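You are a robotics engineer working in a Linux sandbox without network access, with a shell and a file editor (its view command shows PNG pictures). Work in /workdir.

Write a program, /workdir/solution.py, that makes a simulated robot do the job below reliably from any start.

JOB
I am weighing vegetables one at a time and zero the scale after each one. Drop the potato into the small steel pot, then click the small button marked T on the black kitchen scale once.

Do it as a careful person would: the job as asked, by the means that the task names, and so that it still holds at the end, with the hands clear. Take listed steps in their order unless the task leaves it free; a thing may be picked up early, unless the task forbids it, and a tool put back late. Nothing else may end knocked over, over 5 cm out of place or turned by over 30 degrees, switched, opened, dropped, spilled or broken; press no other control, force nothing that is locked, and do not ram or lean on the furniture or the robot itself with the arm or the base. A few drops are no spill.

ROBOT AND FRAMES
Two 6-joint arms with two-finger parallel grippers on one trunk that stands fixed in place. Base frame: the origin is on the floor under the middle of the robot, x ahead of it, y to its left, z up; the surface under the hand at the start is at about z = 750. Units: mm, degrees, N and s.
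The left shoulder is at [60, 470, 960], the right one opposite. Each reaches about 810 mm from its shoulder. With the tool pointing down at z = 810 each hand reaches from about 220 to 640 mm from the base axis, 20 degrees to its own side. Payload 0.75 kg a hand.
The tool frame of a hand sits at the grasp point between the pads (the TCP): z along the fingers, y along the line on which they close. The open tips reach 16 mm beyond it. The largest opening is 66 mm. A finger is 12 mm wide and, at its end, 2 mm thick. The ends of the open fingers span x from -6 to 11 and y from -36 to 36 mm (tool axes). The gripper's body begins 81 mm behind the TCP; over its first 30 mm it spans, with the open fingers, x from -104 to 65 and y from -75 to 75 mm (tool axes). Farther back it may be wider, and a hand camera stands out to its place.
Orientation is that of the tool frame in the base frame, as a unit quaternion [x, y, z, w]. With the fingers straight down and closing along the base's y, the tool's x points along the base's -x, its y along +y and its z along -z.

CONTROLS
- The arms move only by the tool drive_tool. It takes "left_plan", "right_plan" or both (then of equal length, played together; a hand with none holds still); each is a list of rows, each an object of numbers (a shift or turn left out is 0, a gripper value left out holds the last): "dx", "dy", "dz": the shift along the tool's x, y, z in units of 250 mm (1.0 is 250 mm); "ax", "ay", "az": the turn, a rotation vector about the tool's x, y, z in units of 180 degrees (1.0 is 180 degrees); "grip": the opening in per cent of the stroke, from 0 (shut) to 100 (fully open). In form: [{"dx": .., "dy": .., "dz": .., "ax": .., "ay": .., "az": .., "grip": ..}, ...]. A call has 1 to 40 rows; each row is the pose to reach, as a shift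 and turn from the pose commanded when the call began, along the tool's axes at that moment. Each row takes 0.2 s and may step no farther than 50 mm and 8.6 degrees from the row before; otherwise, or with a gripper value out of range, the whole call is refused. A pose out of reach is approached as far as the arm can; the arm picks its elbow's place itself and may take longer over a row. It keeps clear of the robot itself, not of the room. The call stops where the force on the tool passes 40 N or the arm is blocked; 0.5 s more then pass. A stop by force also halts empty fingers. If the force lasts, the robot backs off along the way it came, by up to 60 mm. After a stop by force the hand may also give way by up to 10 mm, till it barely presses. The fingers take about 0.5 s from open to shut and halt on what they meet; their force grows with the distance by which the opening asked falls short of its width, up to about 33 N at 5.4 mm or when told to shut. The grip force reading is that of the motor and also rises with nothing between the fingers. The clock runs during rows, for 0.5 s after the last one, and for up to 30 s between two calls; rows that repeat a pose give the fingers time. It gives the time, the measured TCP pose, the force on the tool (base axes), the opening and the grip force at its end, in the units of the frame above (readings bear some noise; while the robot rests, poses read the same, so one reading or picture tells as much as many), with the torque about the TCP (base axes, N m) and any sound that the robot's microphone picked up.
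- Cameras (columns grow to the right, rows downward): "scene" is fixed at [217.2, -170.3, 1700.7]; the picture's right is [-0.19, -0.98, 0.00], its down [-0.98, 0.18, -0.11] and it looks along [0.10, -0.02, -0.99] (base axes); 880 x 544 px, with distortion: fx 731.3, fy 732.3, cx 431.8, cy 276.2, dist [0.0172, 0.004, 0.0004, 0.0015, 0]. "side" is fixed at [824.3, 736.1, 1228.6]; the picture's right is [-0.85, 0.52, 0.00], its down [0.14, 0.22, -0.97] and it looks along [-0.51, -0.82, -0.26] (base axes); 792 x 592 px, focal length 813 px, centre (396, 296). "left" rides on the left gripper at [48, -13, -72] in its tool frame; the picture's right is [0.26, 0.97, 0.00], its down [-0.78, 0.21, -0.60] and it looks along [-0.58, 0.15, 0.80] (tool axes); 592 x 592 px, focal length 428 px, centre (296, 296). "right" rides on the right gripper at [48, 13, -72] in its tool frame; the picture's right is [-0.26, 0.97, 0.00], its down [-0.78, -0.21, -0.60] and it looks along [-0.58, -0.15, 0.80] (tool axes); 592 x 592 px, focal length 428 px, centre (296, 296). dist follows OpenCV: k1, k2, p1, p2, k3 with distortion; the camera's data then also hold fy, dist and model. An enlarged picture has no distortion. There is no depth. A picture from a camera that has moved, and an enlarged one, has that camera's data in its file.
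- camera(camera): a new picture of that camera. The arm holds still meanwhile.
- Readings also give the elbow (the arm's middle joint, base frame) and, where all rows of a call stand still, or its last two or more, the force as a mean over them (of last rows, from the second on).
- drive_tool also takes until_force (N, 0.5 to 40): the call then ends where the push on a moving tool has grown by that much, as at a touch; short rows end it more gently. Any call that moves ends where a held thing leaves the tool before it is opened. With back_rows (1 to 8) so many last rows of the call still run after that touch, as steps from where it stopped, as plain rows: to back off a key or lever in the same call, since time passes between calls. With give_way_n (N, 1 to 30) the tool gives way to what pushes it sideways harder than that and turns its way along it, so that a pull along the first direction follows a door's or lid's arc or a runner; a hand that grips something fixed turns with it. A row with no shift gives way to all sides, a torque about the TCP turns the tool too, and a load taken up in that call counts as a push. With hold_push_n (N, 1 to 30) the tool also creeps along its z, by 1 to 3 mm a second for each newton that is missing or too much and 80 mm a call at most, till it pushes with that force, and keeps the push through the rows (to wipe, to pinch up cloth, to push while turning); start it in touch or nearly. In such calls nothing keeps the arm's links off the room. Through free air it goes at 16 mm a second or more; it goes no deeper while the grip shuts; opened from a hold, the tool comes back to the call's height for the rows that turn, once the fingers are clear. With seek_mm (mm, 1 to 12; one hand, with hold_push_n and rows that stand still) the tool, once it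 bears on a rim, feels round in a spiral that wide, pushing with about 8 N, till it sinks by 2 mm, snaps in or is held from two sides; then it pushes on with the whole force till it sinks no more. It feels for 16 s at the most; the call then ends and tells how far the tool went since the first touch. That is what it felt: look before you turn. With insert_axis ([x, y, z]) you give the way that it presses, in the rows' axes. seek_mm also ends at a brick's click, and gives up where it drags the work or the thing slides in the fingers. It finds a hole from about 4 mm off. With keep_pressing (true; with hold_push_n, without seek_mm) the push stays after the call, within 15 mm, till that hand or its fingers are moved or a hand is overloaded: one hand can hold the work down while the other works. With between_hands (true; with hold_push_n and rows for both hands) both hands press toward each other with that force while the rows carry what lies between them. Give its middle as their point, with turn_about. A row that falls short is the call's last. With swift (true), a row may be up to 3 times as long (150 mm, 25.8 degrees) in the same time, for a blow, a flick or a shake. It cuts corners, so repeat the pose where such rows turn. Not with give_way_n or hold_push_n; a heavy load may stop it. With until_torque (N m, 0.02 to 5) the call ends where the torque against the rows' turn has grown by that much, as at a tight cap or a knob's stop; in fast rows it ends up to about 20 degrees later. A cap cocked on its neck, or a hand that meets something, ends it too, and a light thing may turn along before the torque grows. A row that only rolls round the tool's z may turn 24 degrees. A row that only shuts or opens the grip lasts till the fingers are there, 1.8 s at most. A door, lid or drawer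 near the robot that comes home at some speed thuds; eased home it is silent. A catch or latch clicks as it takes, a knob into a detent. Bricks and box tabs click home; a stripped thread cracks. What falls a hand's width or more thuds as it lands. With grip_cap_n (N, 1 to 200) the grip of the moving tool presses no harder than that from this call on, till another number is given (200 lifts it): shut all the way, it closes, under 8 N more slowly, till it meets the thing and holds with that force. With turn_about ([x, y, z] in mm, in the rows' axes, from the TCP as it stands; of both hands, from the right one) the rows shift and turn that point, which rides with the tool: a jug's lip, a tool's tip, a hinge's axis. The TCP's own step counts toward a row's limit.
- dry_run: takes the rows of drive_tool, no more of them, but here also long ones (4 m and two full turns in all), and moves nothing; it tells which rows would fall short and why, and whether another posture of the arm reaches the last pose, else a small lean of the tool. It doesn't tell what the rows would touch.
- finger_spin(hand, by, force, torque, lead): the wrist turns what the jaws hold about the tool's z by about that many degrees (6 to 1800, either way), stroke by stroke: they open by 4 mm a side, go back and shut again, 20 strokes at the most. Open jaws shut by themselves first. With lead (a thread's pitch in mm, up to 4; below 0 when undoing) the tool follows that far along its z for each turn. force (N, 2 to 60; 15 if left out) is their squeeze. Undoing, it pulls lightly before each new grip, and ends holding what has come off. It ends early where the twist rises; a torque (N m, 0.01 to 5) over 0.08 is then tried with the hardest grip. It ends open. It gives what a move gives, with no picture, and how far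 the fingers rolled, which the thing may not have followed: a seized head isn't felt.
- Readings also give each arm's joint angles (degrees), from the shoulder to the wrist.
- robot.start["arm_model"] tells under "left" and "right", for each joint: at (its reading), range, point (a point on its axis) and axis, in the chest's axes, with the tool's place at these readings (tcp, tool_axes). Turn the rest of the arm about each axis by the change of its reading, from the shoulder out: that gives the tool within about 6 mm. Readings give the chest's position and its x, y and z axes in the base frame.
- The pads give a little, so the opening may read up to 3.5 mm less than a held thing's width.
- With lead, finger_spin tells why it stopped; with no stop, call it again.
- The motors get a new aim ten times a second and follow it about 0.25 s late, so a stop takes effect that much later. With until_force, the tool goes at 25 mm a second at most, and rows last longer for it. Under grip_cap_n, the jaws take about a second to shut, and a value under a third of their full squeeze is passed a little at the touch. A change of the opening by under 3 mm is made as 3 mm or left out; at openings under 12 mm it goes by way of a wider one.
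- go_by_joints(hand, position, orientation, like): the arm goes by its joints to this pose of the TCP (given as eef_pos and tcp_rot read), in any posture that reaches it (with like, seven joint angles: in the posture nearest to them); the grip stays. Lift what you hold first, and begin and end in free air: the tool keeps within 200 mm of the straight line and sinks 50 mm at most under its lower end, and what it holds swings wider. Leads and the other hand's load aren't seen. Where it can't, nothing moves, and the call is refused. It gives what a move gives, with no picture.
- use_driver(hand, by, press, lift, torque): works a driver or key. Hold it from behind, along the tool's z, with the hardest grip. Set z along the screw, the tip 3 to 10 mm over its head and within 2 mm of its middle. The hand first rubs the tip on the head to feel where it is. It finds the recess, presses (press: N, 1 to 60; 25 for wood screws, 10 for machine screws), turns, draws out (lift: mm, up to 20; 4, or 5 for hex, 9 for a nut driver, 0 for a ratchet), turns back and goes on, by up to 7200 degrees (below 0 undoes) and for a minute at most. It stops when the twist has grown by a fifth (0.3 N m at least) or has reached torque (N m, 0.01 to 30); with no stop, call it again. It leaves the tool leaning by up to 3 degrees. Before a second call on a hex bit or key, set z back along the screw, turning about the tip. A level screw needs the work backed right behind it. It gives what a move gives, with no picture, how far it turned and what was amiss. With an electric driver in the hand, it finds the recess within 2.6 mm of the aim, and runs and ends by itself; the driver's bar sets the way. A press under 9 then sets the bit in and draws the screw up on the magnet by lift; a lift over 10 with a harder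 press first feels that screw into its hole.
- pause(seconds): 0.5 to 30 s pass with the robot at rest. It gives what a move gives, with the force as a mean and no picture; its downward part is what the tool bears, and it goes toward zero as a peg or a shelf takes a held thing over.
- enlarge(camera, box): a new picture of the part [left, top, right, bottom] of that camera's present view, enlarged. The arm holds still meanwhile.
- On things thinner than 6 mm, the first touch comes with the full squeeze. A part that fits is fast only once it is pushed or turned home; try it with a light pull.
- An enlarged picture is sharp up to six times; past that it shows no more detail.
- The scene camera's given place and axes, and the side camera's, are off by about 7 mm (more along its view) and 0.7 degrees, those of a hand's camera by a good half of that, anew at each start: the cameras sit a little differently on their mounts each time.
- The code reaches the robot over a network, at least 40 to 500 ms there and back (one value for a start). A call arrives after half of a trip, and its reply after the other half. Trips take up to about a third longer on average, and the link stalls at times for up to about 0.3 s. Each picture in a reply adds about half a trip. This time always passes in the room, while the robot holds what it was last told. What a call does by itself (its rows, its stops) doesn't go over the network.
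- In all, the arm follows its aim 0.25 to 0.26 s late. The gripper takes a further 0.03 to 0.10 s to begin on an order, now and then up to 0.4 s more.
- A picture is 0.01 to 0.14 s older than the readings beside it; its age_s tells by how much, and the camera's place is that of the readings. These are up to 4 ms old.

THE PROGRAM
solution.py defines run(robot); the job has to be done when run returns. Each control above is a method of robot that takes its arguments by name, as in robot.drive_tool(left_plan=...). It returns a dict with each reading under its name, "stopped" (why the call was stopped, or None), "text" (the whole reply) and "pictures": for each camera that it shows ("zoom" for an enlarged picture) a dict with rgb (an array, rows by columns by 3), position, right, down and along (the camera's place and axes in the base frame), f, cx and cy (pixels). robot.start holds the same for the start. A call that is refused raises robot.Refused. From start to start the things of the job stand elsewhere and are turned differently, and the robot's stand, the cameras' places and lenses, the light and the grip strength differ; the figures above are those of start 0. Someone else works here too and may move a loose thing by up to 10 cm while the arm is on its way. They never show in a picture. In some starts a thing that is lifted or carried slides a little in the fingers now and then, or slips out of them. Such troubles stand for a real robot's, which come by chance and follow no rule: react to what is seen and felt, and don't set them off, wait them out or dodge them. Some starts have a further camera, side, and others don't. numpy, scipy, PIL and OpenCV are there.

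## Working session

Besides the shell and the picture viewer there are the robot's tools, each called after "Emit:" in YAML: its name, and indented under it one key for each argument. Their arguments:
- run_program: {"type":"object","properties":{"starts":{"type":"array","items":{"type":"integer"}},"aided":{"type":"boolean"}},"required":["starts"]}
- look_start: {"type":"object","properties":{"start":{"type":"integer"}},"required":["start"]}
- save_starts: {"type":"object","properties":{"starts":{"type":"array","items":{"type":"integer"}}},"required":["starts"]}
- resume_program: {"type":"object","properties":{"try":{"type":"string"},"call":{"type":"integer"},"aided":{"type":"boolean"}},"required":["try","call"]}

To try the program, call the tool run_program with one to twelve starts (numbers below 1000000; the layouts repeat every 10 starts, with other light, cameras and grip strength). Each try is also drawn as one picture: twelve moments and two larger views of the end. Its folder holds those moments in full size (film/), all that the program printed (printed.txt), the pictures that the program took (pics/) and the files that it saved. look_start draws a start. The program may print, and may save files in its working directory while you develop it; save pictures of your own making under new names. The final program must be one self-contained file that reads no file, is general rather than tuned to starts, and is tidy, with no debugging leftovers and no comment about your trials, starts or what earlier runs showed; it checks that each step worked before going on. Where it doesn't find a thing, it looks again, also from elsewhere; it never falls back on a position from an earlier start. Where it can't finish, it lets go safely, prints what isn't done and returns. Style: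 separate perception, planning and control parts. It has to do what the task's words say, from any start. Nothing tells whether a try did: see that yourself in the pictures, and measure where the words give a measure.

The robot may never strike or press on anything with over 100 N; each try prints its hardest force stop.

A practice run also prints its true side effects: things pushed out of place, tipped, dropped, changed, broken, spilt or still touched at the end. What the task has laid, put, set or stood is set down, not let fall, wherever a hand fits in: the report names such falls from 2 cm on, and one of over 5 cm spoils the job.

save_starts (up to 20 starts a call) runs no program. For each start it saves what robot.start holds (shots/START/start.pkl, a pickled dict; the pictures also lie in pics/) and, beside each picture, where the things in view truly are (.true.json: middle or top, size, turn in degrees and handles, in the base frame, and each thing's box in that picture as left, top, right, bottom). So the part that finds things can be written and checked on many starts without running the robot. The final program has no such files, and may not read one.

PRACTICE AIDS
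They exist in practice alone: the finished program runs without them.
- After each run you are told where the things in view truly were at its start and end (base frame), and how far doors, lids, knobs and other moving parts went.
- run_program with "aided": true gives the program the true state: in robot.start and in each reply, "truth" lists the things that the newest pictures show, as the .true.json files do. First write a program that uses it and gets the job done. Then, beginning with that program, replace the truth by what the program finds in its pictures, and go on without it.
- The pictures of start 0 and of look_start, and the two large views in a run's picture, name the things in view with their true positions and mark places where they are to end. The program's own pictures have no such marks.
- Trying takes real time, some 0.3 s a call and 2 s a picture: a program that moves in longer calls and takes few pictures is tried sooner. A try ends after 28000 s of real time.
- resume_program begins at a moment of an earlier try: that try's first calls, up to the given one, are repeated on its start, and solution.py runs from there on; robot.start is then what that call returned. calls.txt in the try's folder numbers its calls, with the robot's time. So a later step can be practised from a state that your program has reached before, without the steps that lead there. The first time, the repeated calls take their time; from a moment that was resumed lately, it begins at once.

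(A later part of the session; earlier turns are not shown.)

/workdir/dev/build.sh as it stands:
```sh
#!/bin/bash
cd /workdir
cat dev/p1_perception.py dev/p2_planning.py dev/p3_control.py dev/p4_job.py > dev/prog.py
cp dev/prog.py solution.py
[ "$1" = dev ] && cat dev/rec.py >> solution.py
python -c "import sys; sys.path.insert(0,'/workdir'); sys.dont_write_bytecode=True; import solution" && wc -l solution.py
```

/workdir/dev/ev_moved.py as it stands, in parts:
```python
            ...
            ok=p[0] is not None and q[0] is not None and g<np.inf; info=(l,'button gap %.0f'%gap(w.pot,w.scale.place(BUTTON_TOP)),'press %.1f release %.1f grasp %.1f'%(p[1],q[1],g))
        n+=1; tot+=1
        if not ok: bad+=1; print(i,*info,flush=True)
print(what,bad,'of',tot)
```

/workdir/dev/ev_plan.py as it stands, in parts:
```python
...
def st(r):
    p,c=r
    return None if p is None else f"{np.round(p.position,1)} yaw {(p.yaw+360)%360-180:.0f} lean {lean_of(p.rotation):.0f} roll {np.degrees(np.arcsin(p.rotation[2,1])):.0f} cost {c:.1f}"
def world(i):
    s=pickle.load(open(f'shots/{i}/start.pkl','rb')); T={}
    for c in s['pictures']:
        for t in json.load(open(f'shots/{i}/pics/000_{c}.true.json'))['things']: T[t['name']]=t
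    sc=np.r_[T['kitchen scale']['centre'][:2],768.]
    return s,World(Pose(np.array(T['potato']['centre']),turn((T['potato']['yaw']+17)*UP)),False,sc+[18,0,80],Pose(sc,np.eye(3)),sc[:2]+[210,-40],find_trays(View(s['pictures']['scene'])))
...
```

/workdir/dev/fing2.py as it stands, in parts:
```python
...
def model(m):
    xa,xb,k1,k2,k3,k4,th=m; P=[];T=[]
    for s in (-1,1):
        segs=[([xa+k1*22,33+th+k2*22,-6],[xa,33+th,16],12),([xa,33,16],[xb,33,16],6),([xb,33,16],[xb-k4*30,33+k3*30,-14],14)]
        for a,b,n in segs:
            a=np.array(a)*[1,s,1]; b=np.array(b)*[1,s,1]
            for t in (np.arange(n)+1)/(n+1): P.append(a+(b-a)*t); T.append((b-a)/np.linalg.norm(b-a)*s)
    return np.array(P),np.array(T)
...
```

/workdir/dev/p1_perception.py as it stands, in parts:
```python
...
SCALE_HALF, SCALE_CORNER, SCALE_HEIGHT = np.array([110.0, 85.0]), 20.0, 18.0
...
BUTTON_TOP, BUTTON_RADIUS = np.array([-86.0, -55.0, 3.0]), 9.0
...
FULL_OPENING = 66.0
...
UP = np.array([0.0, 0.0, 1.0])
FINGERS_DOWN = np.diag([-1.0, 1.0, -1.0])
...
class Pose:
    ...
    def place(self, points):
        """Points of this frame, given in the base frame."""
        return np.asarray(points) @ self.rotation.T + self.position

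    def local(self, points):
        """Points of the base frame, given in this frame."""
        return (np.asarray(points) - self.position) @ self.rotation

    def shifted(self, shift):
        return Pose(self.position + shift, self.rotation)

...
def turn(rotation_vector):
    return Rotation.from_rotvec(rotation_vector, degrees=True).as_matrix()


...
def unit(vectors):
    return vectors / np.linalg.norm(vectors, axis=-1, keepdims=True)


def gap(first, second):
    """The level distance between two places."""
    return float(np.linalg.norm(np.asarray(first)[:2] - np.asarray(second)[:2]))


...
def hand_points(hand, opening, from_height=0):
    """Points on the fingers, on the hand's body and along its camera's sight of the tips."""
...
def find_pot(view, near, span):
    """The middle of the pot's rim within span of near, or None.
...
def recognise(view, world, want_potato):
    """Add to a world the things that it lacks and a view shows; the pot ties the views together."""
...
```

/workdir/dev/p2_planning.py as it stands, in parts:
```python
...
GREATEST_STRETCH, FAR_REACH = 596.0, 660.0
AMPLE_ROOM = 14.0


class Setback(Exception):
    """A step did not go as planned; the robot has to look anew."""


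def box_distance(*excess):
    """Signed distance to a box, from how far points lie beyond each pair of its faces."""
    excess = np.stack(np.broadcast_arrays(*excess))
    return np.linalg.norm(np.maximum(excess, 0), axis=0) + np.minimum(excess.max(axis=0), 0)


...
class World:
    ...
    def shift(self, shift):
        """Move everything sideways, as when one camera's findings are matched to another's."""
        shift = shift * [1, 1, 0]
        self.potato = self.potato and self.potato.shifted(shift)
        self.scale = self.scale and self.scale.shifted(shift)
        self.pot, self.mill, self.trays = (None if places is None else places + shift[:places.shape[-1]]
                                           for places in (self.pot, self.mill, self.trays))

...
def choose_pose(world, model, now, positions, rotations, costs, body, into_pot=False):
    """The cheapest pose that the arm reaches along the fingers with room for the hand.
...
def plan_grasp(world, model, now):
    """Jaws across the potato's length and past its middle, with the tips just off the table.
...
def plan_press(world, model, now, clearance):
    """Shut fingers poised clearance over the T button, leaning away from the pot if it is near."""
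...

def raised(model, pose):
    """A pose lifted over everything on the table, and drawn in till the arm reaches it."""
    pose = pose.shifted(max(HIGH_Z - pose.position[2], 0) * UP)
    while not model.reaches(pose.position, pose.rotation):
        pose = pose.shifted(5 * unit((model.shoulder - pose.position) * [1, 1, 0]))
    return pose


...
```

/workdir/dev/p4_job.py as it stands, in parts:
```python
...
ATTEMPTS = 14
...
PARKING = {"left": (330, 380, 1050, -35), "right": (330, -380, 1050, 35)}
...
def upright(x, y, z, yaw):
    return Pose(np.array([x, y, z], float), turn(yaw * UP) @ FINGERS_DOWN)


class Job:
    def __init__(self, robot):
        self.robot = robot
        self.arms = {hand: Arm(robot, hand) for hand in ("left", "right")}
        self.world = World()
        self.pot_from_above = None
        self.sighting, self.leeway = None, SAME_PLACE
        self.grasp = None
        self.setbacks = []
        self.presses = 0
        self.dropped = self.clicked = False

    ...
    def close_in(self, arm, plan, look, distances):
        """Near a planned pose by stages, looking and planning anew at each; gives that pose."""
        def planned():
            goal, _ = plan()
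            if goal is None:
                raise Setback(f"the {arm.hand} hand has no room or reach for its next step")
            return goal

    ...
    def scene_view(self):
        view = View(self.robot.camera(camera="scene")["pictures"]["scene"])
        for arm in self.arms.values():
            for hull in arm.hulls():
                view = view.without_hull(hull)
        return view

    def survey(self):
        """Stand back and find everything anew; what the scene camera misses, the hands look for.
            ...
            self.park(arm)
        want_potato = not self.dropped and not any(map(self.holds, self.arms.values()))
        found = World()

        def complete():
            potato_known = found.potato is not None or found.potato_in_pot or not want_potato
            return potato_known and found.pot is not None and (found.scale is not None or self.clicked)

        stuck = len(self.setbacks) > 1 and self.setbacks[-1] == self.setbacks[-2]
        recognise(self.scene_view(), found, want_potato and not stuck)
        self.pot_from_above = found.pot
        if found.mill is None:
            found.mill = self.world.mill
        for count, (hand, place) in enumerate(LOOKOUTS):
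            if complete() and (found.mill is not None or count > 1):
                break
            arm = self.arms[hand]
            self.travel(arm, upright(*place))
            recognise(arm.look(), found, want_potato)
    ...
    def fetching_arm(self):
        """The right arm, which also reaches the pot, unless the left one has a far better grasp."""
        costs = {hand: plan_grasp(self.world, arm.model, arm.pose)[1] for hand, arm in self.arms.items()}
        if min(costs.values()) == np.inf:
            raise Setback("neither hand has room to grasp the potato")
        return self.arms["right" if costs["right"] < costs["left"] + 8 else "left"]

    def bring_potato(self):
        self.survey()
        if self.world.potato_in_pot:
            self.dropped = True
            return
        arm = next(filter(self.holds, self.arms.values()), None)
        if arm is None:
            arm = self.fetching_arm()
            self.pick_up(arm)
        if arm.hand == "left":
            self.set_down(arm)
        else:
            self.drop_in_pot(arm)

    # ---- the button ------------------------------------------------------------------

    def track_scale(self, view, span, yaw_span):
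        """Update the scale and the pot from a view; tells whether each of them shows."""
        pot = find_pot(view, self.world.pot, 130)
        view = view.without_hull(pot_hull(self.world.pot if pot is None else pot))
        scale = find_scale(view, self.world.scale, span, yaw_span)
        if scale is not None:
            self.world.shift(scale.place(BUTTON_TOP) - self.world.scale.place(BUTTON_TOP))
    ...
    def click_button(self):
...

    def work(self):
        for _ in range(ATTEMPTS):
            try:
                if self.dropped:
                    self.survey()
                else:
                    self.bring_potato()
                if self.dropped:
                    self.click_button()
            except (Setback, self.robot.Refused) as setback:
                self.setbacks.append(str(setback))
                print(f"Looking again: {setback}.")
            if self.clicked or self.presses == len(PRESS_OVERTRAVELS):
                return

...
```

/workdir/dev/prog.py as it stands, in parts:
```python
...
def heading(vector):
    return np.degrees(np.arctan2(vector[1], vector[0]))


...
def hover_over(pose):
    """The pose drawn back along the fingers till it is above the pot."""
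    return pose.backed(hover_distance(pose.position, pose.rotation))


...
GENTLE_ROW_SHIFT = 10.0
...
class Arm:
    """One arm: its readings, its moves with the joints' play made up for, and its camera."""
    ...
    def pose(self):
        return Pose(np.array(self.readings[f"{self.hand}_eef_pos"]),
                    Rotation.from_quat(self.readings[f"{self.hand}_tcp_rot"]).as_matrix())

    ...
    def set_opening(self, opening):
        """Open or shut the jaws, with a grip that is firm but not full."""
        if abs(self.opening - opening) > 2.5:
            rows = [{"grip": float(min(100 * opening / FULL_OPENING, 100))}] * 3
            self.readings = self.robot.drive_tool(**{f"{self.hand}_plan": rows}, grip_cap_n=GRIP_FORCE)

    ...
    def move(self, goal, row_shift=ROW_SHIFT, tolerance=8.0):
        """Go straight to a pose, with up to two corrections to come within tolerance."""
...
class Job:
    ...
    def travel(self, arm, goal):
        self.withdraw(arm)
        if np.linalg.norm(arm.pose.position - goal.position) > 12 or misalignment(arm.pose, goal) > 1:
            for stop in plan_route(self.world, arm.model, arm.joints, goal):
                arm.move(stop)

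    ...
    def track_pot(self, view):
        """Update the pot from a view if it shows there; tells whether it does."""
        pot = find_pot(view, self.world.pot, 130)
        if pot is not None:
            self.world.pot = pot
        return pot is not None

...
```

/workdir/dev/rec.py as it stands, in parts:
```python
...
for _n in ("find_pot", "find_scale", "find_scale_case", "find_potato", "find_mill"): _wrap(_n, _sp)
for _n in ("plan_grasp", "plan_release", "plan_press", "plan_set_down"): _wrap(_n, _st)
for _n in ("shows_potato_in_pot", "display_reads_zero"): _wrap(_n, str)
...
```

View /workdir/runs/003_start5/film.png

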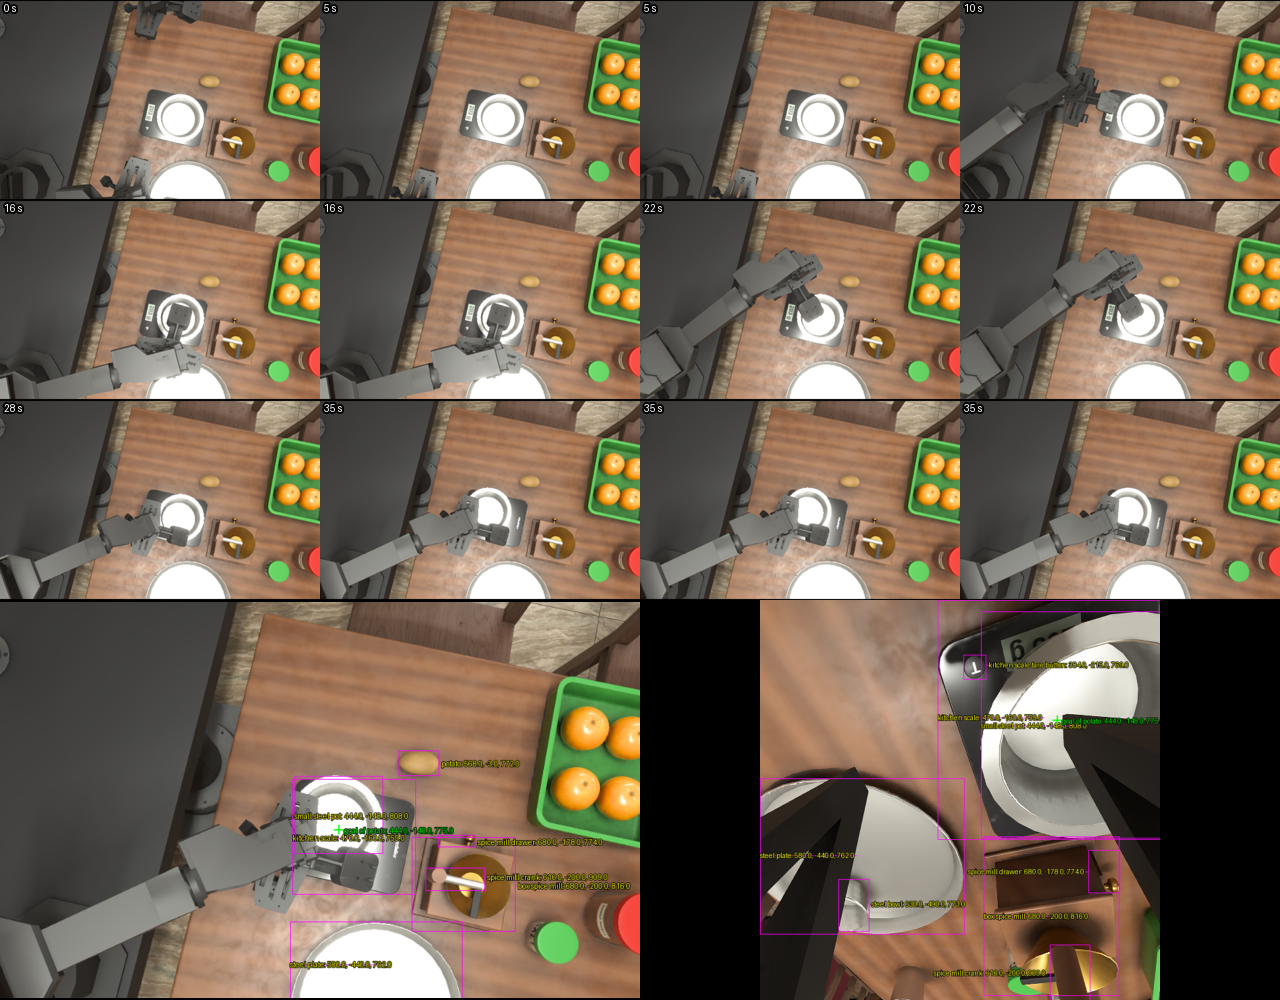

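```bash
cd /workdir; python - <<'EOF'
def sub(path, old, new):
    s=open(path).read(); assert s.count(old)==1,(path,old,s.count(old)); open(path,'w').write(s.replace(old,new))
P2,P4='dev/p2_planning.py','dev/p4_job.py'
sub(P2,'''AMPLE_ROOM = 14.0

''','''AMPLE_ROOM = 14.0

# The pot stands in a hand's way when its middle is nearer than this to the button or the potato.
POT_BERTH = 118.0
# Open fingers meet the flange this far from the pot's middle; a push starts a run-up before that.
PUSH_TOUCH, PUSH_RUN_UP, PUSH_LENGTH = 76.0, 20.0, 36.0

''')
sub(P2,'''def box_distance(''','''class NoRoom(Setback):
    """No pose for a step keeps the hand clear of the things."""


def box_distance(''')
sub(P2,'''def raised(model, pose):''','''def plan_push(world, model, now):
    """Open fingers behind the pot's flange, to slide it along the scale off the button or the potato."""
    places = np.array([world.scale.place(BUTTON_TOP)] + ([world.potato.position] if world.potato else []))

    def crowding(pot):
        return max(POT_BERTH - min(gap(pot, place) for place in places), 0)

    rotations = turn(np.arange(0, 360, 15)[:, None] * UP) @ FINGERS_DOWN
    ends = world.pot - PUSH_LENGTH * rotations[..., 0]
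    left = np.array([crowding(end) for end in ends])
    overhang = np.maximum(np.abs(world.scale.local(ends)[:, :2]) - (SCALE_HALF - [60, 45]), 0).sum(axis=1)
    costs = np.where((left < crowding(world.pot) - 12) & (overhang < 15), left / 3 + (overhang / 5) ** 2, np.inf)
    positions = world.pot + (PUSH_TOUCH + PUSH_RUN_UP) * rotations[..., 0] - 2 * UP
    return choose_pose(world, model, now, positions, rotations, costs, hand_points(model.hand, FULL_OPENING))


def raised(model, pose):''')
sub(P4,'raise Setback(f"the {arm.hand} hand has no room or reach for its next step")','raise NoRoom(f"the {arm.hand} hand has no room or reach for its next step")')
sub(P4,'raise Setback("neither hand has room to grasp the potato")','raise NoRoom("neither hand has room to grasp the potato")')
sub(P4,'self.dropped = self.clicked = False','self.pushed = self.dropped = self.clicked = False')
sub(P4,'''        stuck = len(self.setbacks) > 1 and self.setbacks[-1] == self.setbacks[-2]
        recognise(self.scene_view(), found, want_potato and not stuck)
''','''        stuck = len(self.setbacks) > 1 and self.setbacks[-1].args == self.setbacks[-2].args
        recognise(self.scene_view(), found, want_potato and not stuck)
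''')
sub(P4,'''        self.survey()
        if self.world.potato_in_pot:
            self.dropped = True
            return
        arm = next(''','''        arm = next(''')
sub(P4,'''    # ---- the button ---''','''    # ---- the pot, should it stand in the way -----------------------------------------

    def pot_blocks(self):
        """Whether the hands keep lacking room, and a single short push of the pot would make some."""
        arm = self.arms["right"]
        cramped = sum(isinstance(setback, NoRoom) for setback in self.setbacks) > 1
        if not cramped or self.pushed or self.grasp is not None:
            return False
        return plan_push(self.world, arm.model, arm.pose)[0] is not None

    def push_pot(self):
        arm = self.arms["right"]

        def look(_):
            pot = find_pot(arm.look(), self.world.pot, 45)
            if pot is None:
                raise Setback("the pot is not before the hand")
            self.world.shift(pot - self.world.pot)

        start = self.close_in(arm, lambda: plan_push(self.world, arm.model, arm.pose), look, (35,))
        arm.move(start, GENTLE_ROW_SHIFT, tolerance=4.0)
        self.pushed = True
        arm.move(start.shifted(-(PUSH_RUN_UP + PUSH_LENGTH) * start.rotation[:, 0]), GENTLE_ROW_SHIFT / 2)
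        arm.move(start, GENTLE_ROW_SHIFT)

    # ---- the button ---''')
sub(P4,'''    def work(self):
        for _ in range(ATTEMPTS):
            try:
                if self.dropped:
                    self.survey()
                else:
                    self.bring_potato()
                if self.dropped:
                    self.click_button()
            except (Setback, self.robot.Refused) as setback:
                self.setbacks.append(str(setback))
''','''    def attempt(self):
        """Look at the table as it is now and go on from there."""
        self.survey()
        self.dropped = self.dropped or self.world.potato_in_pot
        if self.pot_blocks():
            self.push_pot()
            self.survey()
        if not self.dropped:
            self.bring_potato()
        if self.dropped:
            self.click_button()

    def work(self):
        for _ in range(ATTEMPTS):
            try:
                self.attempt()
            except (Setback, self.robot.Refused) as setback:
                self.setbacks.append(setback)
''')
s=open('dev/rec.py').read().replace('"plan_press", "plan_set_down"','"plan_press", "plan_set_down", "plan_push"'); open('dev/rec.py','w').write(s)
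s=open('dev/ev_moved.py').read()
s=s.replace('''        n+=1; tot+=1
''','''            if not ok:
                pu=plan_push(w,M['right'],upright(*PARKING['right']))
                if pu[0] is not None:
                    w.pot=w.pot-(PUSH_LENGTH-3)*pu[0].rotation[:,0]
                    p=plan_press(w,M['right'],upright(*PARKING['right']),12); g=min(plan_grasp(w,M[h],upright(*PARKING[h]))[1] for h in M)
                info+=('| push',st(pu),'-> press %.1f grasp %.1f'%(p[1],g))
        n+=1; tot+=1
''')
open('dev/ev_moved.py','w').write(s)
EOF
dev/build.sh dev; (OMP_NUM_THREADS=1 python dev/ev_moved.py pot 1 15 > /tmp/a.txt &  OMP_NUM_THREADS=1 python dev/ev_moved.py pot 0 15 > /tmp/b.txt; wait); cat /tmp/a.txt /tmp/b.txt | cut -c1-190
```

```text
1485 solution.py
0 [ 7.  64.7] button gap 152 press 0.1 release 1.4 grasp inf | push [379.  -12.2 846. ] yaw -60 lean 0 roll 0 cost 3.8 -> press 0.1 grasp 14.5
1 [-71.3  15.9] button gap 72 press inf release 1.4 grasp 4.6 | push [ 250.7 -177.2  846. ] yaw 60 lean 0 roll 0 cost 9.2 -> press 3.2 grasp 12.1
1 [ -8.4 -31.6] button gap 81 press inf release 1.4 grasp 0.6 | push [ 278.5 -189.6  846. ] yaw 30 lean 0 roll 0 cost 0.9 -> press 1.6 grasp 0.6
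1 [ -4.1 -24.5] button gap 87 press inf release 1.4 grasp 0.6 | push [ 282.8 -182.5  846. ] yaw 30 lean 0 roll 0 cost 0.3 -> press 0.8 grasp 0.6
2 [-25.  -22.5] button gap 69 press inf release 1.4 grasp 1.3 | push [ 261.9 -180.5  846. ] yaw 30 lean 0 roll 0 cost 4.6 -> press 5.9 grasp 1.3
3 [-35.6  -1.3] button gap 74 press inf release 1.4 grasp 1.3 | push [ 266.5 -179.2  846. ] yaw 45 lean 0 roll 0 cost 3.5 -> press 3.5 grasp 3.4
6 [-25.5 -14.2] button gap 73 press inf release 1.4 grasp 1.1 | push [ 311.3 -172.2  846. ] yaw 30 lean 0 roll 0 cost 3.4 -> press 2.5 grasp 1.1
6 [-48.8   0.4] button gap 67 press inf release 1.4 grasp 1.1 | push [ 303.3 -177.5  846. ] yaw 45 lean 0 roll 0 cost 5.9 -> press 4.6 grasp 1.1
6 [-32.1 -20. ] button gap 64 press inf release 1.4 grasp 1.1 | push [ 304.8 -178.   846. ] yaw 30 lean 0 roll 0 cost 6.3 -> press 4.7 grasp 1.1
6 [-22.3 -20.9] button gap 72 press inf release 1.4 grasp 1.1 | push [ 314.6 -178.9  846. ] yaw 30 lean 0 roll 0 cost 3.6 -> press 2.6 grasp 1.1
6 [-43.4  -8.6] button gap 63 press inf release 1.4 grasp 1.1 | push [ 308.7 -186.5  846. ] yaw 45 lean 0 roll 0 cost 7.0 -> press 5.4 grasp 1.1
7 [-20.1 -37.2] button gap 68 press inf release 1.4 grasp 1.3 | push [ 316.8 -195.2  846. ] yaw 30 lean 0 roll 0 cost 5.2 -> press 3.5 grasp 1.3
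7 [-21.1 -42.8] button gap 66 press inf release 1.4 grasp 1.3 | push [ 315.8 -200.8  846. ] yaw 30 lean 0 roll 0 cost 6.1 -> press 3.9 grasp 1.3
7 [-22.7 -35.4] button gap 66 press inf release 1.4 grasp 1.3 | push [ 314.2 -193.4  846. ] yaw 30 lean 0 roll 0 cost 5.8 -> press 3.9 grasp 1.3
7 [-20.9 -46.7] button gap 66 press inf release 1.4 grasp 1.3 | push [ 316.  -204.7  846. ] yaw 30 lean 0 roll 0 cost 6.4 -> press 4.0 grasp 1.3
8 [-29.5 -12.7] button gap 71 press inf release 1.4 grasp 1.4 | push [ 307.4 -220.7  846. ] yaw 30 lean 0 roll 0 cost 4.2 -> press 3.4 grasp 5.0
8 [-30.   -4.1] button gap 76 press inf release 1.4 grasp 2.7 | push [ 306.9 -212.1  846. ] yaw 30 lean 0 roll 0 cost 2.6 -> press 2.7 grasp 5.6
8 [53.6 54.4] button gap 177 press 0.1 release 2.6 grasp inf | push None -> press 0.1 grasp inf
9 [-29.3  -9.7] button gap 73 press inf release 1.4 grasp 0.7 | push [ 307.5 -167.7  846. ] yaw 30 lean 0 roll 0 cost 3.6 -> press 2.8 grasp 0.7
9 [-19.6 -15.3] button gap 77 press inf release 1.4 grasp 0.7 | push [ 317.3 -173.3  846. ] yaw 30 lean 0 roll 0 cost 1.9 -> press 1.7 grasp 0.7
pot 20 of 150
0 [-5.8 59.8] button gap 140 press 0.2 release 1.4 grasp inf | push [389.4  -7.4 846. ] yaw -75 lean 0 roll 0 cost 3.1 -> press 0.5 grasp 9.5
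0 [-11.6  61.1] button gap 138 press 0.4 release 1.4 grasp inf | push [383.5  -6.2 846. ] yaw -75 lean 0 roll 0 cost 3.8 -> press 0.8 grasp 9.7
1 [ -9.8 -15.4] button gap 86 press inf release 1.4 grasp 0.6 | push [ 277.  -173.4  846. ] yaw 30 lean 0 roll 0 cost 0.3 -> press 0.5 grasp 0.6
1 [ -4.3 -41.8] button gap 83 press inf release 1.9 grasp 0.6 | push [ 282.5 -199.8  846. ] yaw 30 lean 0 roll 0 cost 0.6 -> press 1.4 grasp 0.6
1 [-25.6 -10.9] button gap 75 press inf release 1.4 grasp 0.6 | push [ 261.2 -168.9  846. ] yaw 30 lean 0 roll 0 cost 2.8 -> press 2.6 grasp 0.6
2 [  0.3 -25.3] button gap 91 press inf release 1.4 grasp 1.3 | push [ 287.1 -183.3  846. ] yaw 30 lean 0 roll 0 cost 0.3 -> press 0.3 grasp 1.3
2 [  0.9 -31.2] button gap 90 press inf release 1.9 grasp 1.3 | push [ 287.7 -189.2  846. ] yaw 30 lean 0 roll 0 cost 0.3 -> press 0.5 grasp 1.3
3 [-21.   -6.4] button gap 81 press inf release 1.4 grasp 1.3 | push [ 265.8 -164.4  846. ] yaw 30 lean 0 roll 0 cost 0.7 -> press 1.0 grasp 3.2
3 [-71.1  15.7] button gap 72 press inf release 1.4 grasp 1.5 | push [ 250.9 -177.5  846. ] yaw 60 lean 0 roll 0 cost 8.8 -> press 3.2 grasp 2.0
3 [-10.1 -15.2] button gap 86 press inf release 1.4 grasp 1.0 | push [ 276.7 -173.2  846. ] yaw 30 lean 0 roll 0 cost 0.3 -> press 0.5 grasp 2.6
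4 [-66.5  10. ] button gap 68 press inf release 1.4 grasp 1.2 | push [ 305.5 -133.1  846. ] yaw 60 lean 0 roll 0 cost 6.1 -> press 3.8 grasp 2.2
4 [-74.5  14. ] button gap 70 press inf release 1.4 grasp 1.5 | push [ 277.6 -113.9  846. ] yaw 45 lean 0 roll 0 cost 6.2 -> press 3.9 grasp 2.1
5 [-49.    6.5] button gap 72 press inf release 1.4 grasp 9.6 | push [ 353.1 -221.3  846. ] yaw 45 lean 0 roll 0 cost 4.3 -> press 3.0 grasp 10.4
5 [-21.  -14.8] button gap 76 press inf release 1.4 grasp 8.0 | push [ 365.9 -222.8  846. ] yaw 30 lean 0 roll 0 cost 2.2 -> press 2.0 grasp 10.2
5 [-20.8 -19.6] button gap 74 press inf release 1.4 grasp 6.7 | push [ 366.  -227.6  846. ] yaw 30 lean 0 roll 0 cost 3.0 -> press 2.5 grasp 10.2
7 [-24.2 -36.9] button gap 64 press inf release 1.4 grasp 1.3 | push [ 312.6 -194.9  846. ] yaw 30 lean 0 roll 0 cost 6.4 -> press 4.3 grasp 1.3
8 [41.7 61.9] button gap 173 press 0.3 release 1.4 grasp inf | push None -> press 0.3 grasp inf
8 [-28.1 -24.2] button gap 66 press inf release 1.4 grasp 1.1 | push [ 308.8 -232.2  846. ] yaw 30 lean 0 roll 0 cost 5.8 -> press 4.2 grasp 3.2
9 [-24.1 -21.3] button gap 70 press inf release 1.4 grasp 0.7 | push [ 312.7 -179.3  846. ] yaw 30 lean 0 roll 0 cost 4.2 -> press 3.1 grasp 0.7
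9 [-60.4   7.7] button gap 68 press inf release 1.4 grasp 0.7 | push [ 311.6 -185.5  846. ] yaw 60 lean 0 roll 0 cost 6.0 -> press 3.8 grasp 0.7
9 [-39.3  -4.4] button gap 69 press inf release 1.4 grasp 0.7 | push [ 312.9 -182.3  846. ] yaw 45 lean 0 roll 0 cost 5.1 -> press 4.2 grasp 0.7
pot 21 of 150
```

```bash
cd /workdir; cat > dev/sab.py <<'EOF'


# ---- development: staged disturbances
import os as _os
_MODE = "@MODE@"
_work = Job.work
def _shove(s, rng):
    arm = s.arms["right"]; s.survey()
    def plan():
        ang = heading(s.world.scale.place(BUTTON_TOP) - s.world.pot) + off
        R = turn(ang * UP) @ FINGERS_DOWN
        return Pose(s.world.pot + (PUSH_TOUCH + PUSH_RUN_UP) * R[:, 0] - 2 * UP, R), 0
    def look(_):
        pot = find_pot(arm.look(), s.world.pot, 60); s.world.shift(pot - s.world.pot)
    off = rng.uniform(-15, 15)
    s.travel(arm, upright(330, -300, 1050, 100)); 
    start = s.close_in(arm, plan, look, (35,))
    arm.move(start, GENTLE_ROW_SHIFT, tolerance=4.0)
    arm.move(start.shifted(-(PUSH_RUN_UP + 47) * start.rotation[:, 0]), GENTLE_ROW_SHIFT / 2)
    arm.move(start, GENTLE_ROW_SHIFT)
def _pull(s, rng):
    """drag the pot toward the button from inside, low on its wall"""
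    arm = s.arms["right"]; s.survey()
    s.travel(arm, upright(*s.world.pot[:2], 940, 35)); s.track_pot(arm.look()); arm.set_opening(0)
    u = turn(rng.uniform(-15, 15) * UP) @ unit((s.world.scale.place(BUTTON_TOP) - s.world.pot) * [1, 1, 0])
    R = turn(np.cross(u, UP) * 22) @ upright(0, 0, 0, heading(-u)).rotation
    g = Pose(s.world.pot + 18 * u - 34 * UP, R)
    s.travel(arm, hover_over(g)); arm.move(g, GENTLE_ROW_SHIFT)
    arm.move(g.shifted((27 + 46) * u), GENTLE_ROW_SHIFT / 2)
    arm.move(g.shifted(46 * u), GENTLE_ROW_SHIFT)
def work(s):
    rng = np.random.default_rng(int(abs(s.robot.start["right_eef_pos"][0] * 10) + abs(s.robot.start["pictures"]["scene"]["position"][0] * 10)))
    if _MODE == "pull":
        _pull(s, rng); print("STAGED pot pulled")
    if _MODE == "slip":
        follow = Arm.follow; state = {"n": int(rng.integers(0, 3)), "done": False}
        def f(arm, way):
            way = list(way)
            if s.grasp is not None and not state["done"] and len(way) > 4:
                if state["n"] == 0:
                    state["done"] = True; k = int(rng.integers(2, len(way) - 1))
                    follow(arm, way[:k]); print("STAGED slip at", np.round(arm.pose.position))
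                    arm.set_opening(66); arm.set_opening(0); way = way[k:]
                state["n"] -= 1
            return follow(arm, way)
        Arm.follow = f
    if _MODE in ("potato", "pot"):
        r, a = rng.uniform(40, 100 if _MODE == "potato" else 65), rng.uniform(0, 6.28); d = r * np.array([np.cos(a), np.sin(a), 0])
        name = "pick_up" if _MODE == "potato" else ["pick_up", "drop_in_pot", "click_button"][int(rng.integers(0, 3))]
        orig = getattr(s, name)
        def g(*args):
            setattr(s, name, orig); print("STAGED", _MODE, name, np.round(d))
            if _MODE == "potato": s.world.potato = s.world.potato.shifted(d)
            else: s.world.pot = s.world.pot + d; s.pot_from_above = s.pot_from_above + d
            return orig(*args)
        setattr(s, name, g)
    _work(s)
Job.work = work
EOF
cat > dev/build.sh <<'EOF'
#!/bin/bash
cd /workdir
cat dev/p1_perception.py dev/p2_planning.py dev/p3_control.py dev/p4_job.py > dev/prog.py
cp dev/prog.py solution.py
[ "$1" = dev ] && cat dev/rec.py >> solution.py
[ -n "$2" ] && sed "s/@MODE@/$2/" dev/sab.py >> solution.py
python -c "import sys; sys.path.insert(0,'/workdir'); sys.dont_write_bytecode=True; import solution" && wc -l solution.py
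EOF
dev/build.sh dev pull
```

```text
1543 solution.py
```

Emit:
run_program:
  starts: [41,46,43,40]

```text
start 41: the program ran to its end; ended at 166 s after 87 calls; force stops 0; side effects: none; picture: runs/011_start41/film.png
truly, at the start (base frame, mm): potato middle [278.0, 43.0, 772.0], turned 5.0 degrees; small steel pot middle [388.0, -110.0, 808.0], turned -90.0 degrees; kitchen scale tare button middle [284.0, -165.0, 769.0], slid to -0.0 (shut 0.0, open 2.0); spice mill crank middle [516.0, -150.0, 909.0], turned to 0.0 degrees (shut 0.0, open 360.0); kitchen scale middle [370.0, -110.0, 759.0], turned -90.0 degrees; box spice mill middle [580.0, -150.0, 816.0], turned 180.0 degrees; steel plate middle [480.0, -390.0, 762.0], turned 102.0 degrees; spice mill drawer middle [580.0, -128.0, 774.0], slid to 0.0 (shut 0.0, open 70.0); steel bowl middle [530.0, -440.0, 773.0], turned 157.0 degrees; jar lid middle [740.0, -210.0, 811.0], turned -99.0 degrees
truly, at the end (base frame, mm): potato middle [365.0, -107.0, 794.0], turned 15.0 degrees; small steel pot middle [367.0, -108.0, 808.0], turned -97.0 degrees; kitchen scale tare button middle [284.0, -165.0, 769.0], slid to -0.0 (shut 0.0, open 2.0); spice mill crank middle [516.0, -150.0, 909.0], turned to 0.0 degrees (shut 0.0, open 360.0); steel plate middle [480.0, -390.0, 762.0], turned 102.0 degrees; steel bowl middle [530.0, -440.0, 773.0], turned 157.0 degrees; kitchen scale middle [370.0, -110.0, 759.0], turned -90.0 degrees; box spice mill middle [580.0, -150.0, 816.0], turned 180.0 degrees; spice mill drawer middle [580.0, -128.0, 774.0], slid to 0.0 (shut 0.0, open 70.0)
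truly, parts that move: kitchen scale tare button slides from 0 (shut) to 2 (open) mm: -0 at the start, -0 to -0 on the way, -0 at the end; spice mill crank turns from 0 (shut) to 360 (open) degrees: 0 at the start, 0 to 0 on the way, 0 at the end; spice mill drawer slides from 0 (shut) to 70 (open) mm: 0 at the start, 0 to 0 on the way, 0 at the end
STAGED pot pulled
Looking again: the potato is off its expected place.
Looking again: the right hand has no room or reach for its next step.
Looking again: the right hand has no room or reach for its next step.
Looking again: the right hand has no room or reach for its next step.
Done: the potato is in the pot and the T button was clicked once.

start 46: the program crashed; ended at 14 s after 6 calls; force stops 0; side effects: none; picture: runs/011_start46/film.png
truly, at the start (base frame, mm): potato middle [341.0, 42.0, 772.0], turned -93.0 degrees; small steel pot middle [438.0, -110.0, 808.0], turned -90.0 degrees; kitchen scale tare button middle [334.0, -165.0, 769.0], slid to -0.0 (shut 0.0, open 2.0); spice mill crank middle [566.0, -150.0, 909.0], turned to 0.0 degrees (shut 0.0, open 360.0); kitchen scale middle [420.0, -110.0, 759.0], turned -90.0 degrees; box spice mill middle [630.0, -150.0, 816.0], turned 180.0 degrees; spice mill drawer middle [630.0, -128.0, 774.0], slid to 0.0 (shut 0.0, open 70.0); steel plate middle [530.0, -390.0, 762.0], turned 102.0 degrees
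truly, at the end (base frame, mm): potato middle [341.0, 42.0, 772.0], turned -93.0 degrees; small steel pot middle [438.0, -110.0, 808.0], turned -90.0 degrees; kitchen scale tare button middle [334.0, -165.0, 769.0], slid to -0.0 (shut 0.0, open 2.0); spice mill crank middle [566.0, -150.0, 909.0], turned to 0.0 degrees (shut 0.0, open 360.0); kitchen scale middle [420.0, -110.0, 759.0], turned -90.0 degrees; box spice mill middle [630.0, -150.0, 816.0], turned 180.0 degrees; spice mill drawer middle [630.0, -128.0, 774.0], slid to 0.0 (shut 0.0, open 70.0); steel plate middle [530.0, -390.0, 762.0], turned 102.0 degrees; jar lid middle [790.0, -210.0, 811.0], turned -99.0 degrees; plastic jar middle [790.0, -210.0, 783.0], turned -99.0 degrees; steel bowl middle [580.0, -440.0, 773.0], turned 157.0 degrees; orange middle [790.0, 55.0, 789.0], turned 180.0 degrees
truly, parts that move: kitchen scale tare button slides from 0 (shut) to 2 (open) mm: -0 at the start, -0 to -0 on the way, -0 at the end; spice mill crank turns from 0 (shut) to 360 (open) degrees: 0 at the start, 0 to 0 on the way, 0 at the end; spice mill drawer slides from 0 (shut) to 70 (open) mm: 0 at the start, 0 to 0 on the way, 0 at the end
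ork
    _pull(s, rng); print("STAGED pot pulled")
    ~~~~~^^^^^^^^
  File "solution.py", line 1513, in _pull
    s.travel(arm, hover_over(g)); arm.move(g, GENTLE_ROW_SHIFT)
    ~~~~~~~~^^^^^^^^^^^^^^^^^^^^
  File "solution.py", line 1133, in travel
    for stop in plan_route(self.world, arm.model, arm.joints, goal):
                ~~~~~~~~~~^^^^^^^^^^^^^^^^^^^^^^^^^^^^^^^^^^^^^^^^^
  File "solution.py", line 1458, in f
    t = _tm.process_time(); r = g(*a, **k); print(f"    {name}: {show(r)} ({_tm.process_time()-t:.1f}s)"); return r
                                ~^^^^^^^^^
  File "solution.py", line 958, in plan_route
    way = np.array([pose.place(body) for pose, _ in model.line(joints, goal, np.linspace(0, 1, 25))])
                                                    ~~~~~~~~~~^^^^^^^^^^^^^^^^^^^^^^^^^^^^^^^^^^^^^
  File "solution.py", line 793, in line
    raise Setback(f"the {self.hand} arm can't reach the next pose")
<run_path>.Setback: the right arm can't reach the next pose

Traceback (most recent call last):
  File "solution.py", line 1481, in run
    with contextlib.redirect_stdout(buf): _run(r)
                                          ~~~~^^^
  File "solution.py", line 1427, in run
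    job.work()
    ~~~~~~~~^^
  File "solution.py", line 1519, in work
    _pull(s, rng); print("STAGED pot pulled")
    ~~~~~^^^^^^^^
  File "solution.py", line 1513, in _pull
    s.travel(arm, hover_over(g)); arm.move(g, GENTLE_ROW_SHIFT)
    ~~~~~~~~^^^^^^^^^^^^^^^^^^^^
  File "solution.py", line 1133, in travel
    for stop in plan_route(self.world, arm.model, arm.joints, goal):
                ~~~~~~~~~~^^^^^^^^^^^^^^^^^^^^^^^^^^^^^^^^^^^^^^^^^
  File "solution.py", line 1458, in f
    t = _tm.process_time(); r = g(*a, **k); print(f"    {name}: {show(r)} ({_tm.process_time()-t:.1f}s)"); return r
                                ~^^^^^^^^^
  File "solution.py", line 958, in plan_route
    way = np.array([pose.place(body) for pose, _ in model.line(joints, goal, np.linspace(0, 1, 25))])
                                                    ~~~~~~~~~~^^^^^^^^^^^^^^^^^^^^^^^^^^^^^^^^^^^^^
  File "solution.py", line 793, in line
    raise Setback(f"the {self.hand} arm can't reach the next pose")
<run_path>.Setback: the right arm can't reach the next pose

start 43: the program ran to its end; ended at 138 s after 73 calls; force stops 0; side effects: none; picture: runs/011_start43/film.png
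truly, at the start (base frame, mm): potato middle [378.0, 33.0, 772.0], turned 15.0 degrees; small steel pot middle [388.0, -110.0, 808.0], turned -90.0 degrees; kitchen scale tare button middle [284.0, -165.0, 769.0], slid to -0.0 (shut 0.0, open 2.0); spice mill crank middle [516.0, -150.0, 909.0], turned to 0.0 degrees (shut 0.0, open 360.0); kitchen scale middle [370.0, -110.0, 759.0], turned -90.0 degrees; steel plate middle [480.0, -390.0, 762.0], turned 102.0 degrees; steel bowl middle [530.0, -440.0, 773.0], turned 157.0 degrees; box spice mill middle [580.0, -150.0, 816.0], turned 180.0 degrees; spice mill drawer middle [580.0, -128.0, 774.0], slid to 0.0 (shut 0.0, open 70.0)
truly, at the end (base frame, mm): potato middle [373.0, -108.0, 794.0], turned 14.0 degrees; small steel pot middle [372.0, -106.0, 808.0], turned -92.0 degrees; kitchen scale tare button middle [284.0, -165.0, 769.0], slid to -0.0 (shut 0.0, open 2.0); spice mill crank middle [516.0, -150.0, 909.0], turned to 0.0 degrees (shut 0.0, open 360.0); steel plate middle [480.0, -390.0, 762.0], turned 102.0 degrees; steel bowl middle [530.0, -440.0, 773.0], turned 157.0 degrees; kitchen scale middle [370.0, -110.0, 759.0], turned -90.0 degrees; box spice mill middle [580.0, -150.0, 816.0], turned 180.0 degrees; spice mill drawer middle [580.0, -128.0, 774.0], slid to 0.0 (shut 0.0, open 70.0)
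truly, parts that move: kitchen scale tare button slides from 0 (shut) to 2 (open) mm: -0 at the start, -0 to -0 on the way, -0 at the end; spice mill crank turns from 0 (shut) to 360 (open) degrees: 0 at the start, 0 to 0 on the way, 0 at the end; spice mill drawer slides from 0 (shut) to 70 (open) mm: 0 at the start, 0 to 0 on the way, 0 at the end
STAGED pot pulled
Looking again: the potato is off its expected place.
Looking again: the right hand has no room or reach for its next step.
Looking again: the right hand has no room or reach for its next step.
Done: the potato is in the pot and the T button was clicked once.

start 40: the program ran to its end; ended at 118 s after 65 calls; force stops 0; side effects: none; picture: runs/011_start40/film.png
truly, at the start (base frame, mm): potato middle [404.0, -23.0, 772.0], turned -170.0 degrees; small steel pot middle [438.0, -160.0, 808.0], turned -90.0 degrees; kitchen scale tare button middle [334.0, -215.0, 769.0], slid to -0.0 (shut 0.0, open 2.0); spice mill crank middle [566.0, -200.0, 909.0], turned to 0.0 degrees (shut 0.0, open 360.0); kitchen scale middle [420.0, -160.0, 759.0], turned -90.0 degrees; box spice mill middle [630.0, -200.0, 816.0], turned 180.0 degrees; steel plate middle [530.0, -440.0, 762.0], turned 102.0 degrees; spice mill drawer middle [630.0, -178.0, 774.0], slid to 0.0 (shut 0.0, open 70.0); steel bowl middle [580.0, -490.0, 773.0], turned 157.0 degrees
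truly, at the end (base frame, mm): potato middle [431.0, -166.0, 795.0], turned -164.0 degrees; small steel pot middle [422.0, -155.0, 808.0], turned -96.0 degrees; kitchen scale tare button middle [334.0, -215.0, 769.0], slid to -0.0 (shut 0.0, open 2.0); spice mill crank middle [566.0, -200.0, 909.0], turned to 0.0 degrees (shut 0.0, open 360.0); steel plate middle [530.0, -440.0, 762.0], turned 102.0 degrees; kitchen scale middle [420.0, -160.0, 759.0], turned -90.0 degrees; steel bowl middle [580.0, -490.0, 773.0], turned 157.0 degrees; box spice mill middle [630.0, -200.0, 816.0], turned 180.0 degrees
truly, parts that move: kitchen scale tare button slides from 0 (shut) to 2 (open) mm: -0 at the start, -0 to -0 on the way, -0 at the end; spice mill crank turns from 0 (shut) to 360 (open) degrees: 0 at the start, 0 to 0 on the way, 0 at the end; spice mill drawer slides from 0 (shut) to 70 (open) mm: 0 at the start, 0 to 0 on the way, 0 at the end
STAGED pot pulled
Looking again: the right hand has no room or reach for its next step.
Looking again: the right hand has no room or reach for its next step.
Done: the potato is in the pot and the T button was clicked once.
```

```bash
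cd /workdir; cat > dev/L.sh <<'EOF'
#!/bin/bash
grep -v "plan_route\|camera_shift\|^    err\|find_mill" /workdir/runs/$1/log.txt | cut -c1-170 | sed 's/heard=None stop=None//; s/ ([0-9.]*s)//'
EOF
chmod +x dev/L.sh; dev/L.sh 011_start41 | sed -n '/no room/,$p' | head -90; for s in 43 40; do dev/L.sh 011_start$s | sed -n '/no room/,$p' | grep -A1 "'scene'" | grep find_pot; done
```

```text
Looking again: the right hand has no room or reach for its next step.
  [44] t=86.9 right rows=13 pos=[325.6, -380.0, 1048.7] F=[1.7, 1.9, -7.2] open=65.8 
  [45] camera {'camera': 'scene'}
    find_pot: [ 353.7 -132.5  851.8]
    find_scale_case: [ 382.8 -119.2  769. ] yaw -0.6
    plan_press: None
Looking again: the right hand has no room or reach for its next step.
  [46] camera {'camera': 'scene'}
    find_pot: [ 353.7 -132.5  851.9]
    find_scale_case: [ 382.9 -119.2  768.9] yaw -0.6
    plan_push: [ 272.  -180.5  846. ] yaw 30 lean 0 roll 0 cost 3.9
    plan_push: [ 272.  -180.5  846. ] yaw 30 lean 0 roll 0 cost 3.9
  [47] t=93.7 right rows=11 pos=[274.3, -184.2, 929.5] F=[-7.7, -10.1, -0.4] open=65.8 
  [48] camera {'camera': 'right'}
    find_pot: [ 339.7 -135.4  844. ]
    plan_push: [ 256.6 -183.4  846. ] yaw 30 lean 0 roll 0 cost 3.7
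  [49] t=95.4 right rows=3 pos=[255.7, -183.6, 931.7] F=[9.1, 13.0, 0.5] open=65.8 
  [50] camera {'camera': 'right'}
    find_pot: [ 339.1 -137.5  843.5]
    plan_push: [ 256.  -185.5  846. ] yaw 30 lean 0 roll 0 cost 3.7
  [51] t=97.8 right rows=7 pos=[256.2, -183.8, 882.3] F=[-0.1, 2.0, 7.2] open=65.8 
  [52] camera {'camera': 'right'}
    find_pot: [ 342.8 -137.7  843.6]
    plan_push: [ 259.6 -185.7  846. ] yaw 30 lean 0 roll 0 cost 3.7
  [53] t=99.8 right rows=5 pos=[260.0, -185.3, 846.3] F=[1.4, 2.5, 7.2] open=65.8 
  [54] t=103.1 right rows=13 pos=[306.2, -156.8, 846.8] F=[-11.1, -10.2, 1.2] open=65.9 
  [55] t=105.2 right rows=7 pos=[260.0, -186.8, 845.0] F=[9.4, 11.7, -4.0] open=65.8 
  [56] t=107.4 right rows=7 pos=[260.4, -186.3, 932.9] F=[1.0, 0.5, -10.0] open=65.8 
  [57] t=110.3 right rows=11 pos=[328.8, -380.0, 1052.2] F=[0.6, 1.4, -9.0] open=65.8 
  [58] camera {'camera': 'scene'}
    find_pot: [ 381.2 -116.3  852.5]
    find_scale_case: [ 387.8 -118.6  767.3] yaw -0.2
    plan_press: [ 301.  -171.2  799.9] yaw 39 lean 25 roll -9 cost 4.4
  [59] t=115.0 right rows=11 pos=[243.7, -189.5, 927.3] F=[1.2, 1.0, 7.9] open=65.8 
  [60] camera {'camera': 'right'}
    find_pot: None
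    find_scale: [ 374.3 -131.9  762.3] yaw -5.8
  [61] camera {'camera': 'scene'}
    find_pot: [ 381.6 -116.2  852.2]
    plan_press: [ 287.4 -181.5  794.2] yaw 39 lean 35 roll 24 cost 5.4
  [62] t=120.8 right rows=15 pos=[285.1, -278.0, 934.8] F=[12.7, 4.1, -0.4] open=65.8 
  [63] camera {'camera': 'right'}
    find_pot: [ 375.1 -107.9  851.1]
    find_scale: [ 373.2 -106.7  773.7] yaw -3.9
    plan_press: [ 286.  -154.6  806. ] yaw 27 lean 15 roll 1 cost 5.2
  [64] t=125.8 right rows=13 pos=[259.6, -172.9, 931.2] F=[-5.8, -11.1, -0.1] open=65.8 
  [65] camera {'camera': 'right'}
    find_pot: None
    find_scale: [ 367.9 -127.2  763.3] yaw -5.1
  [66] camera {'camera': 'scene'}
    find_pot: [ 382.6 -115.6  848.8]
    plan_press: [ 280.1 -173.9  795.5] yaw 26 lean 15 roll 5 cost 5.1
  [67] t=129.2 right rows=3 pos=[253.1, -199.4, 933.0] F=[7.0, 13.3, 0.0] open=65.8 
  [68] camera {'camera': 'right'}
    find_pot: [ 351.6 -127.6  846.3]
    find_scale: [ 369.2 -126.2  762.4] yaw -5.3
    plan_press: None
Looking again: the right hand has no room or reach for its next step.
  [69] t=134.8 right rows=11 pos=[331.1, -379.4, 1046.6] F=[-12.5, -1.8, -7.4] open=65.8 
  [70] camera {'camera': 'scene'}
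    find_pot: [ 381.2 -116.3  852.6]
    find_scale_case: [ 387.8 -118.7  767.3] yaw -0.3
    plan_press: [ 300.9 -171.2  800. ] yaw 39 lean 25 roll -9 cost 4.4
  [71] t=139.4 right rows=11 pos=[242.2, -189.8, 933.8] F=[0.9, 0.9, 6.9] open=65.8 
  [72] camera {'camera': 'right'}
    find_pot: [ 372.9 -130.3  839.8]
    find_scale: [ 373.7 -131.8  762. ] yaw -5.8
    plan_press: [ 284.5 -176.   794.2] yaw 29 lean 15 roll -3 cost 6.3
  [73] t=143.1 right rows=5 pos=[248.1, -183.4, 932.9] F=[-7.4, -11.6, -3.5] open=65.8 
  [74] camera {'camera': 'right'}
    find_pot: [ 369.6 -127.2  840. ]
    find_scale: [ 369.8 -128.9  762.1] yaw -5.2
    plan_press: [ 281.4 -174.7  794.4] yaw 28 lean 15 roll 0 cost 5.9
  [75] t=147.8 right rows=10 pos=[268.0, -183.7, 854.1] F=[-0.1, 3.1, 6.8] open=65.8 
  [76] camera {'camera': 'right'}
    find_pot: None
    find_scale: [ 375.8 -128.5  764.4] yaw -5.6
  [77] camera {'camera': 'scene'}
    find_pot: [ 382.1 -116.   850.6]
  [78] t=151.5 right rows=3 pos=[267.8, -184.9, 852.3] F=[0.6, 0.0, 4.1] open=0.0 
    plan_press: [ 287.1 -173.7  796.6] yaw 28 lean 15 roll 0 cost 5.0
  [79] t=153.2 right rows=5 pos=[281.0, -175.5, 825.4] F=[-7.2, -9.7, 4.5] open=0.0 
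  [80] camera {'camera': 'right'}
    find_pot: None
    find_scale: [ 377.5 -128.1  765.3] yaw -6.0
  [81] camera {'camera': 'scene'}
    find_pot: [ 382.4 -115.8  850.1]
    plan_press: [ 288.5 -172.8  797.5] yaw 28 lean 15 roll 0 cost 4.9
  [82] t=155.6 right rows=4 pos=[289.5, -172.2, 798.8] F=[-5.1, -7.7, 5.9] open=0.0 
  [83] t=158.3 right rows=10 pos=[289.1, -172.2, 805.4] F=[1.5, 2.1, -8.7] open=0.0 heard=click stop=None
    find_pot: [ 351.8 -117.4  859.5]
    find_pot: [ 351.8 -117.3  859.5]
    find_pot: [ 383.6 -101.1  859.4]
    find_pot: [ 384.2 -100.7  858.7]
    find_pot: [ 383.9 -100.9  859.2]
    find_pot: [ 391.2 -172.9  846.8]
    find_pot: [ 391.1 -172.9  847. ]
    find_pot: [ 422.  -156.   846.6]
    find_pot: [ 422.2 -156.   846.6]
    find_pot: [ 422.1 -156.   846.7]
```

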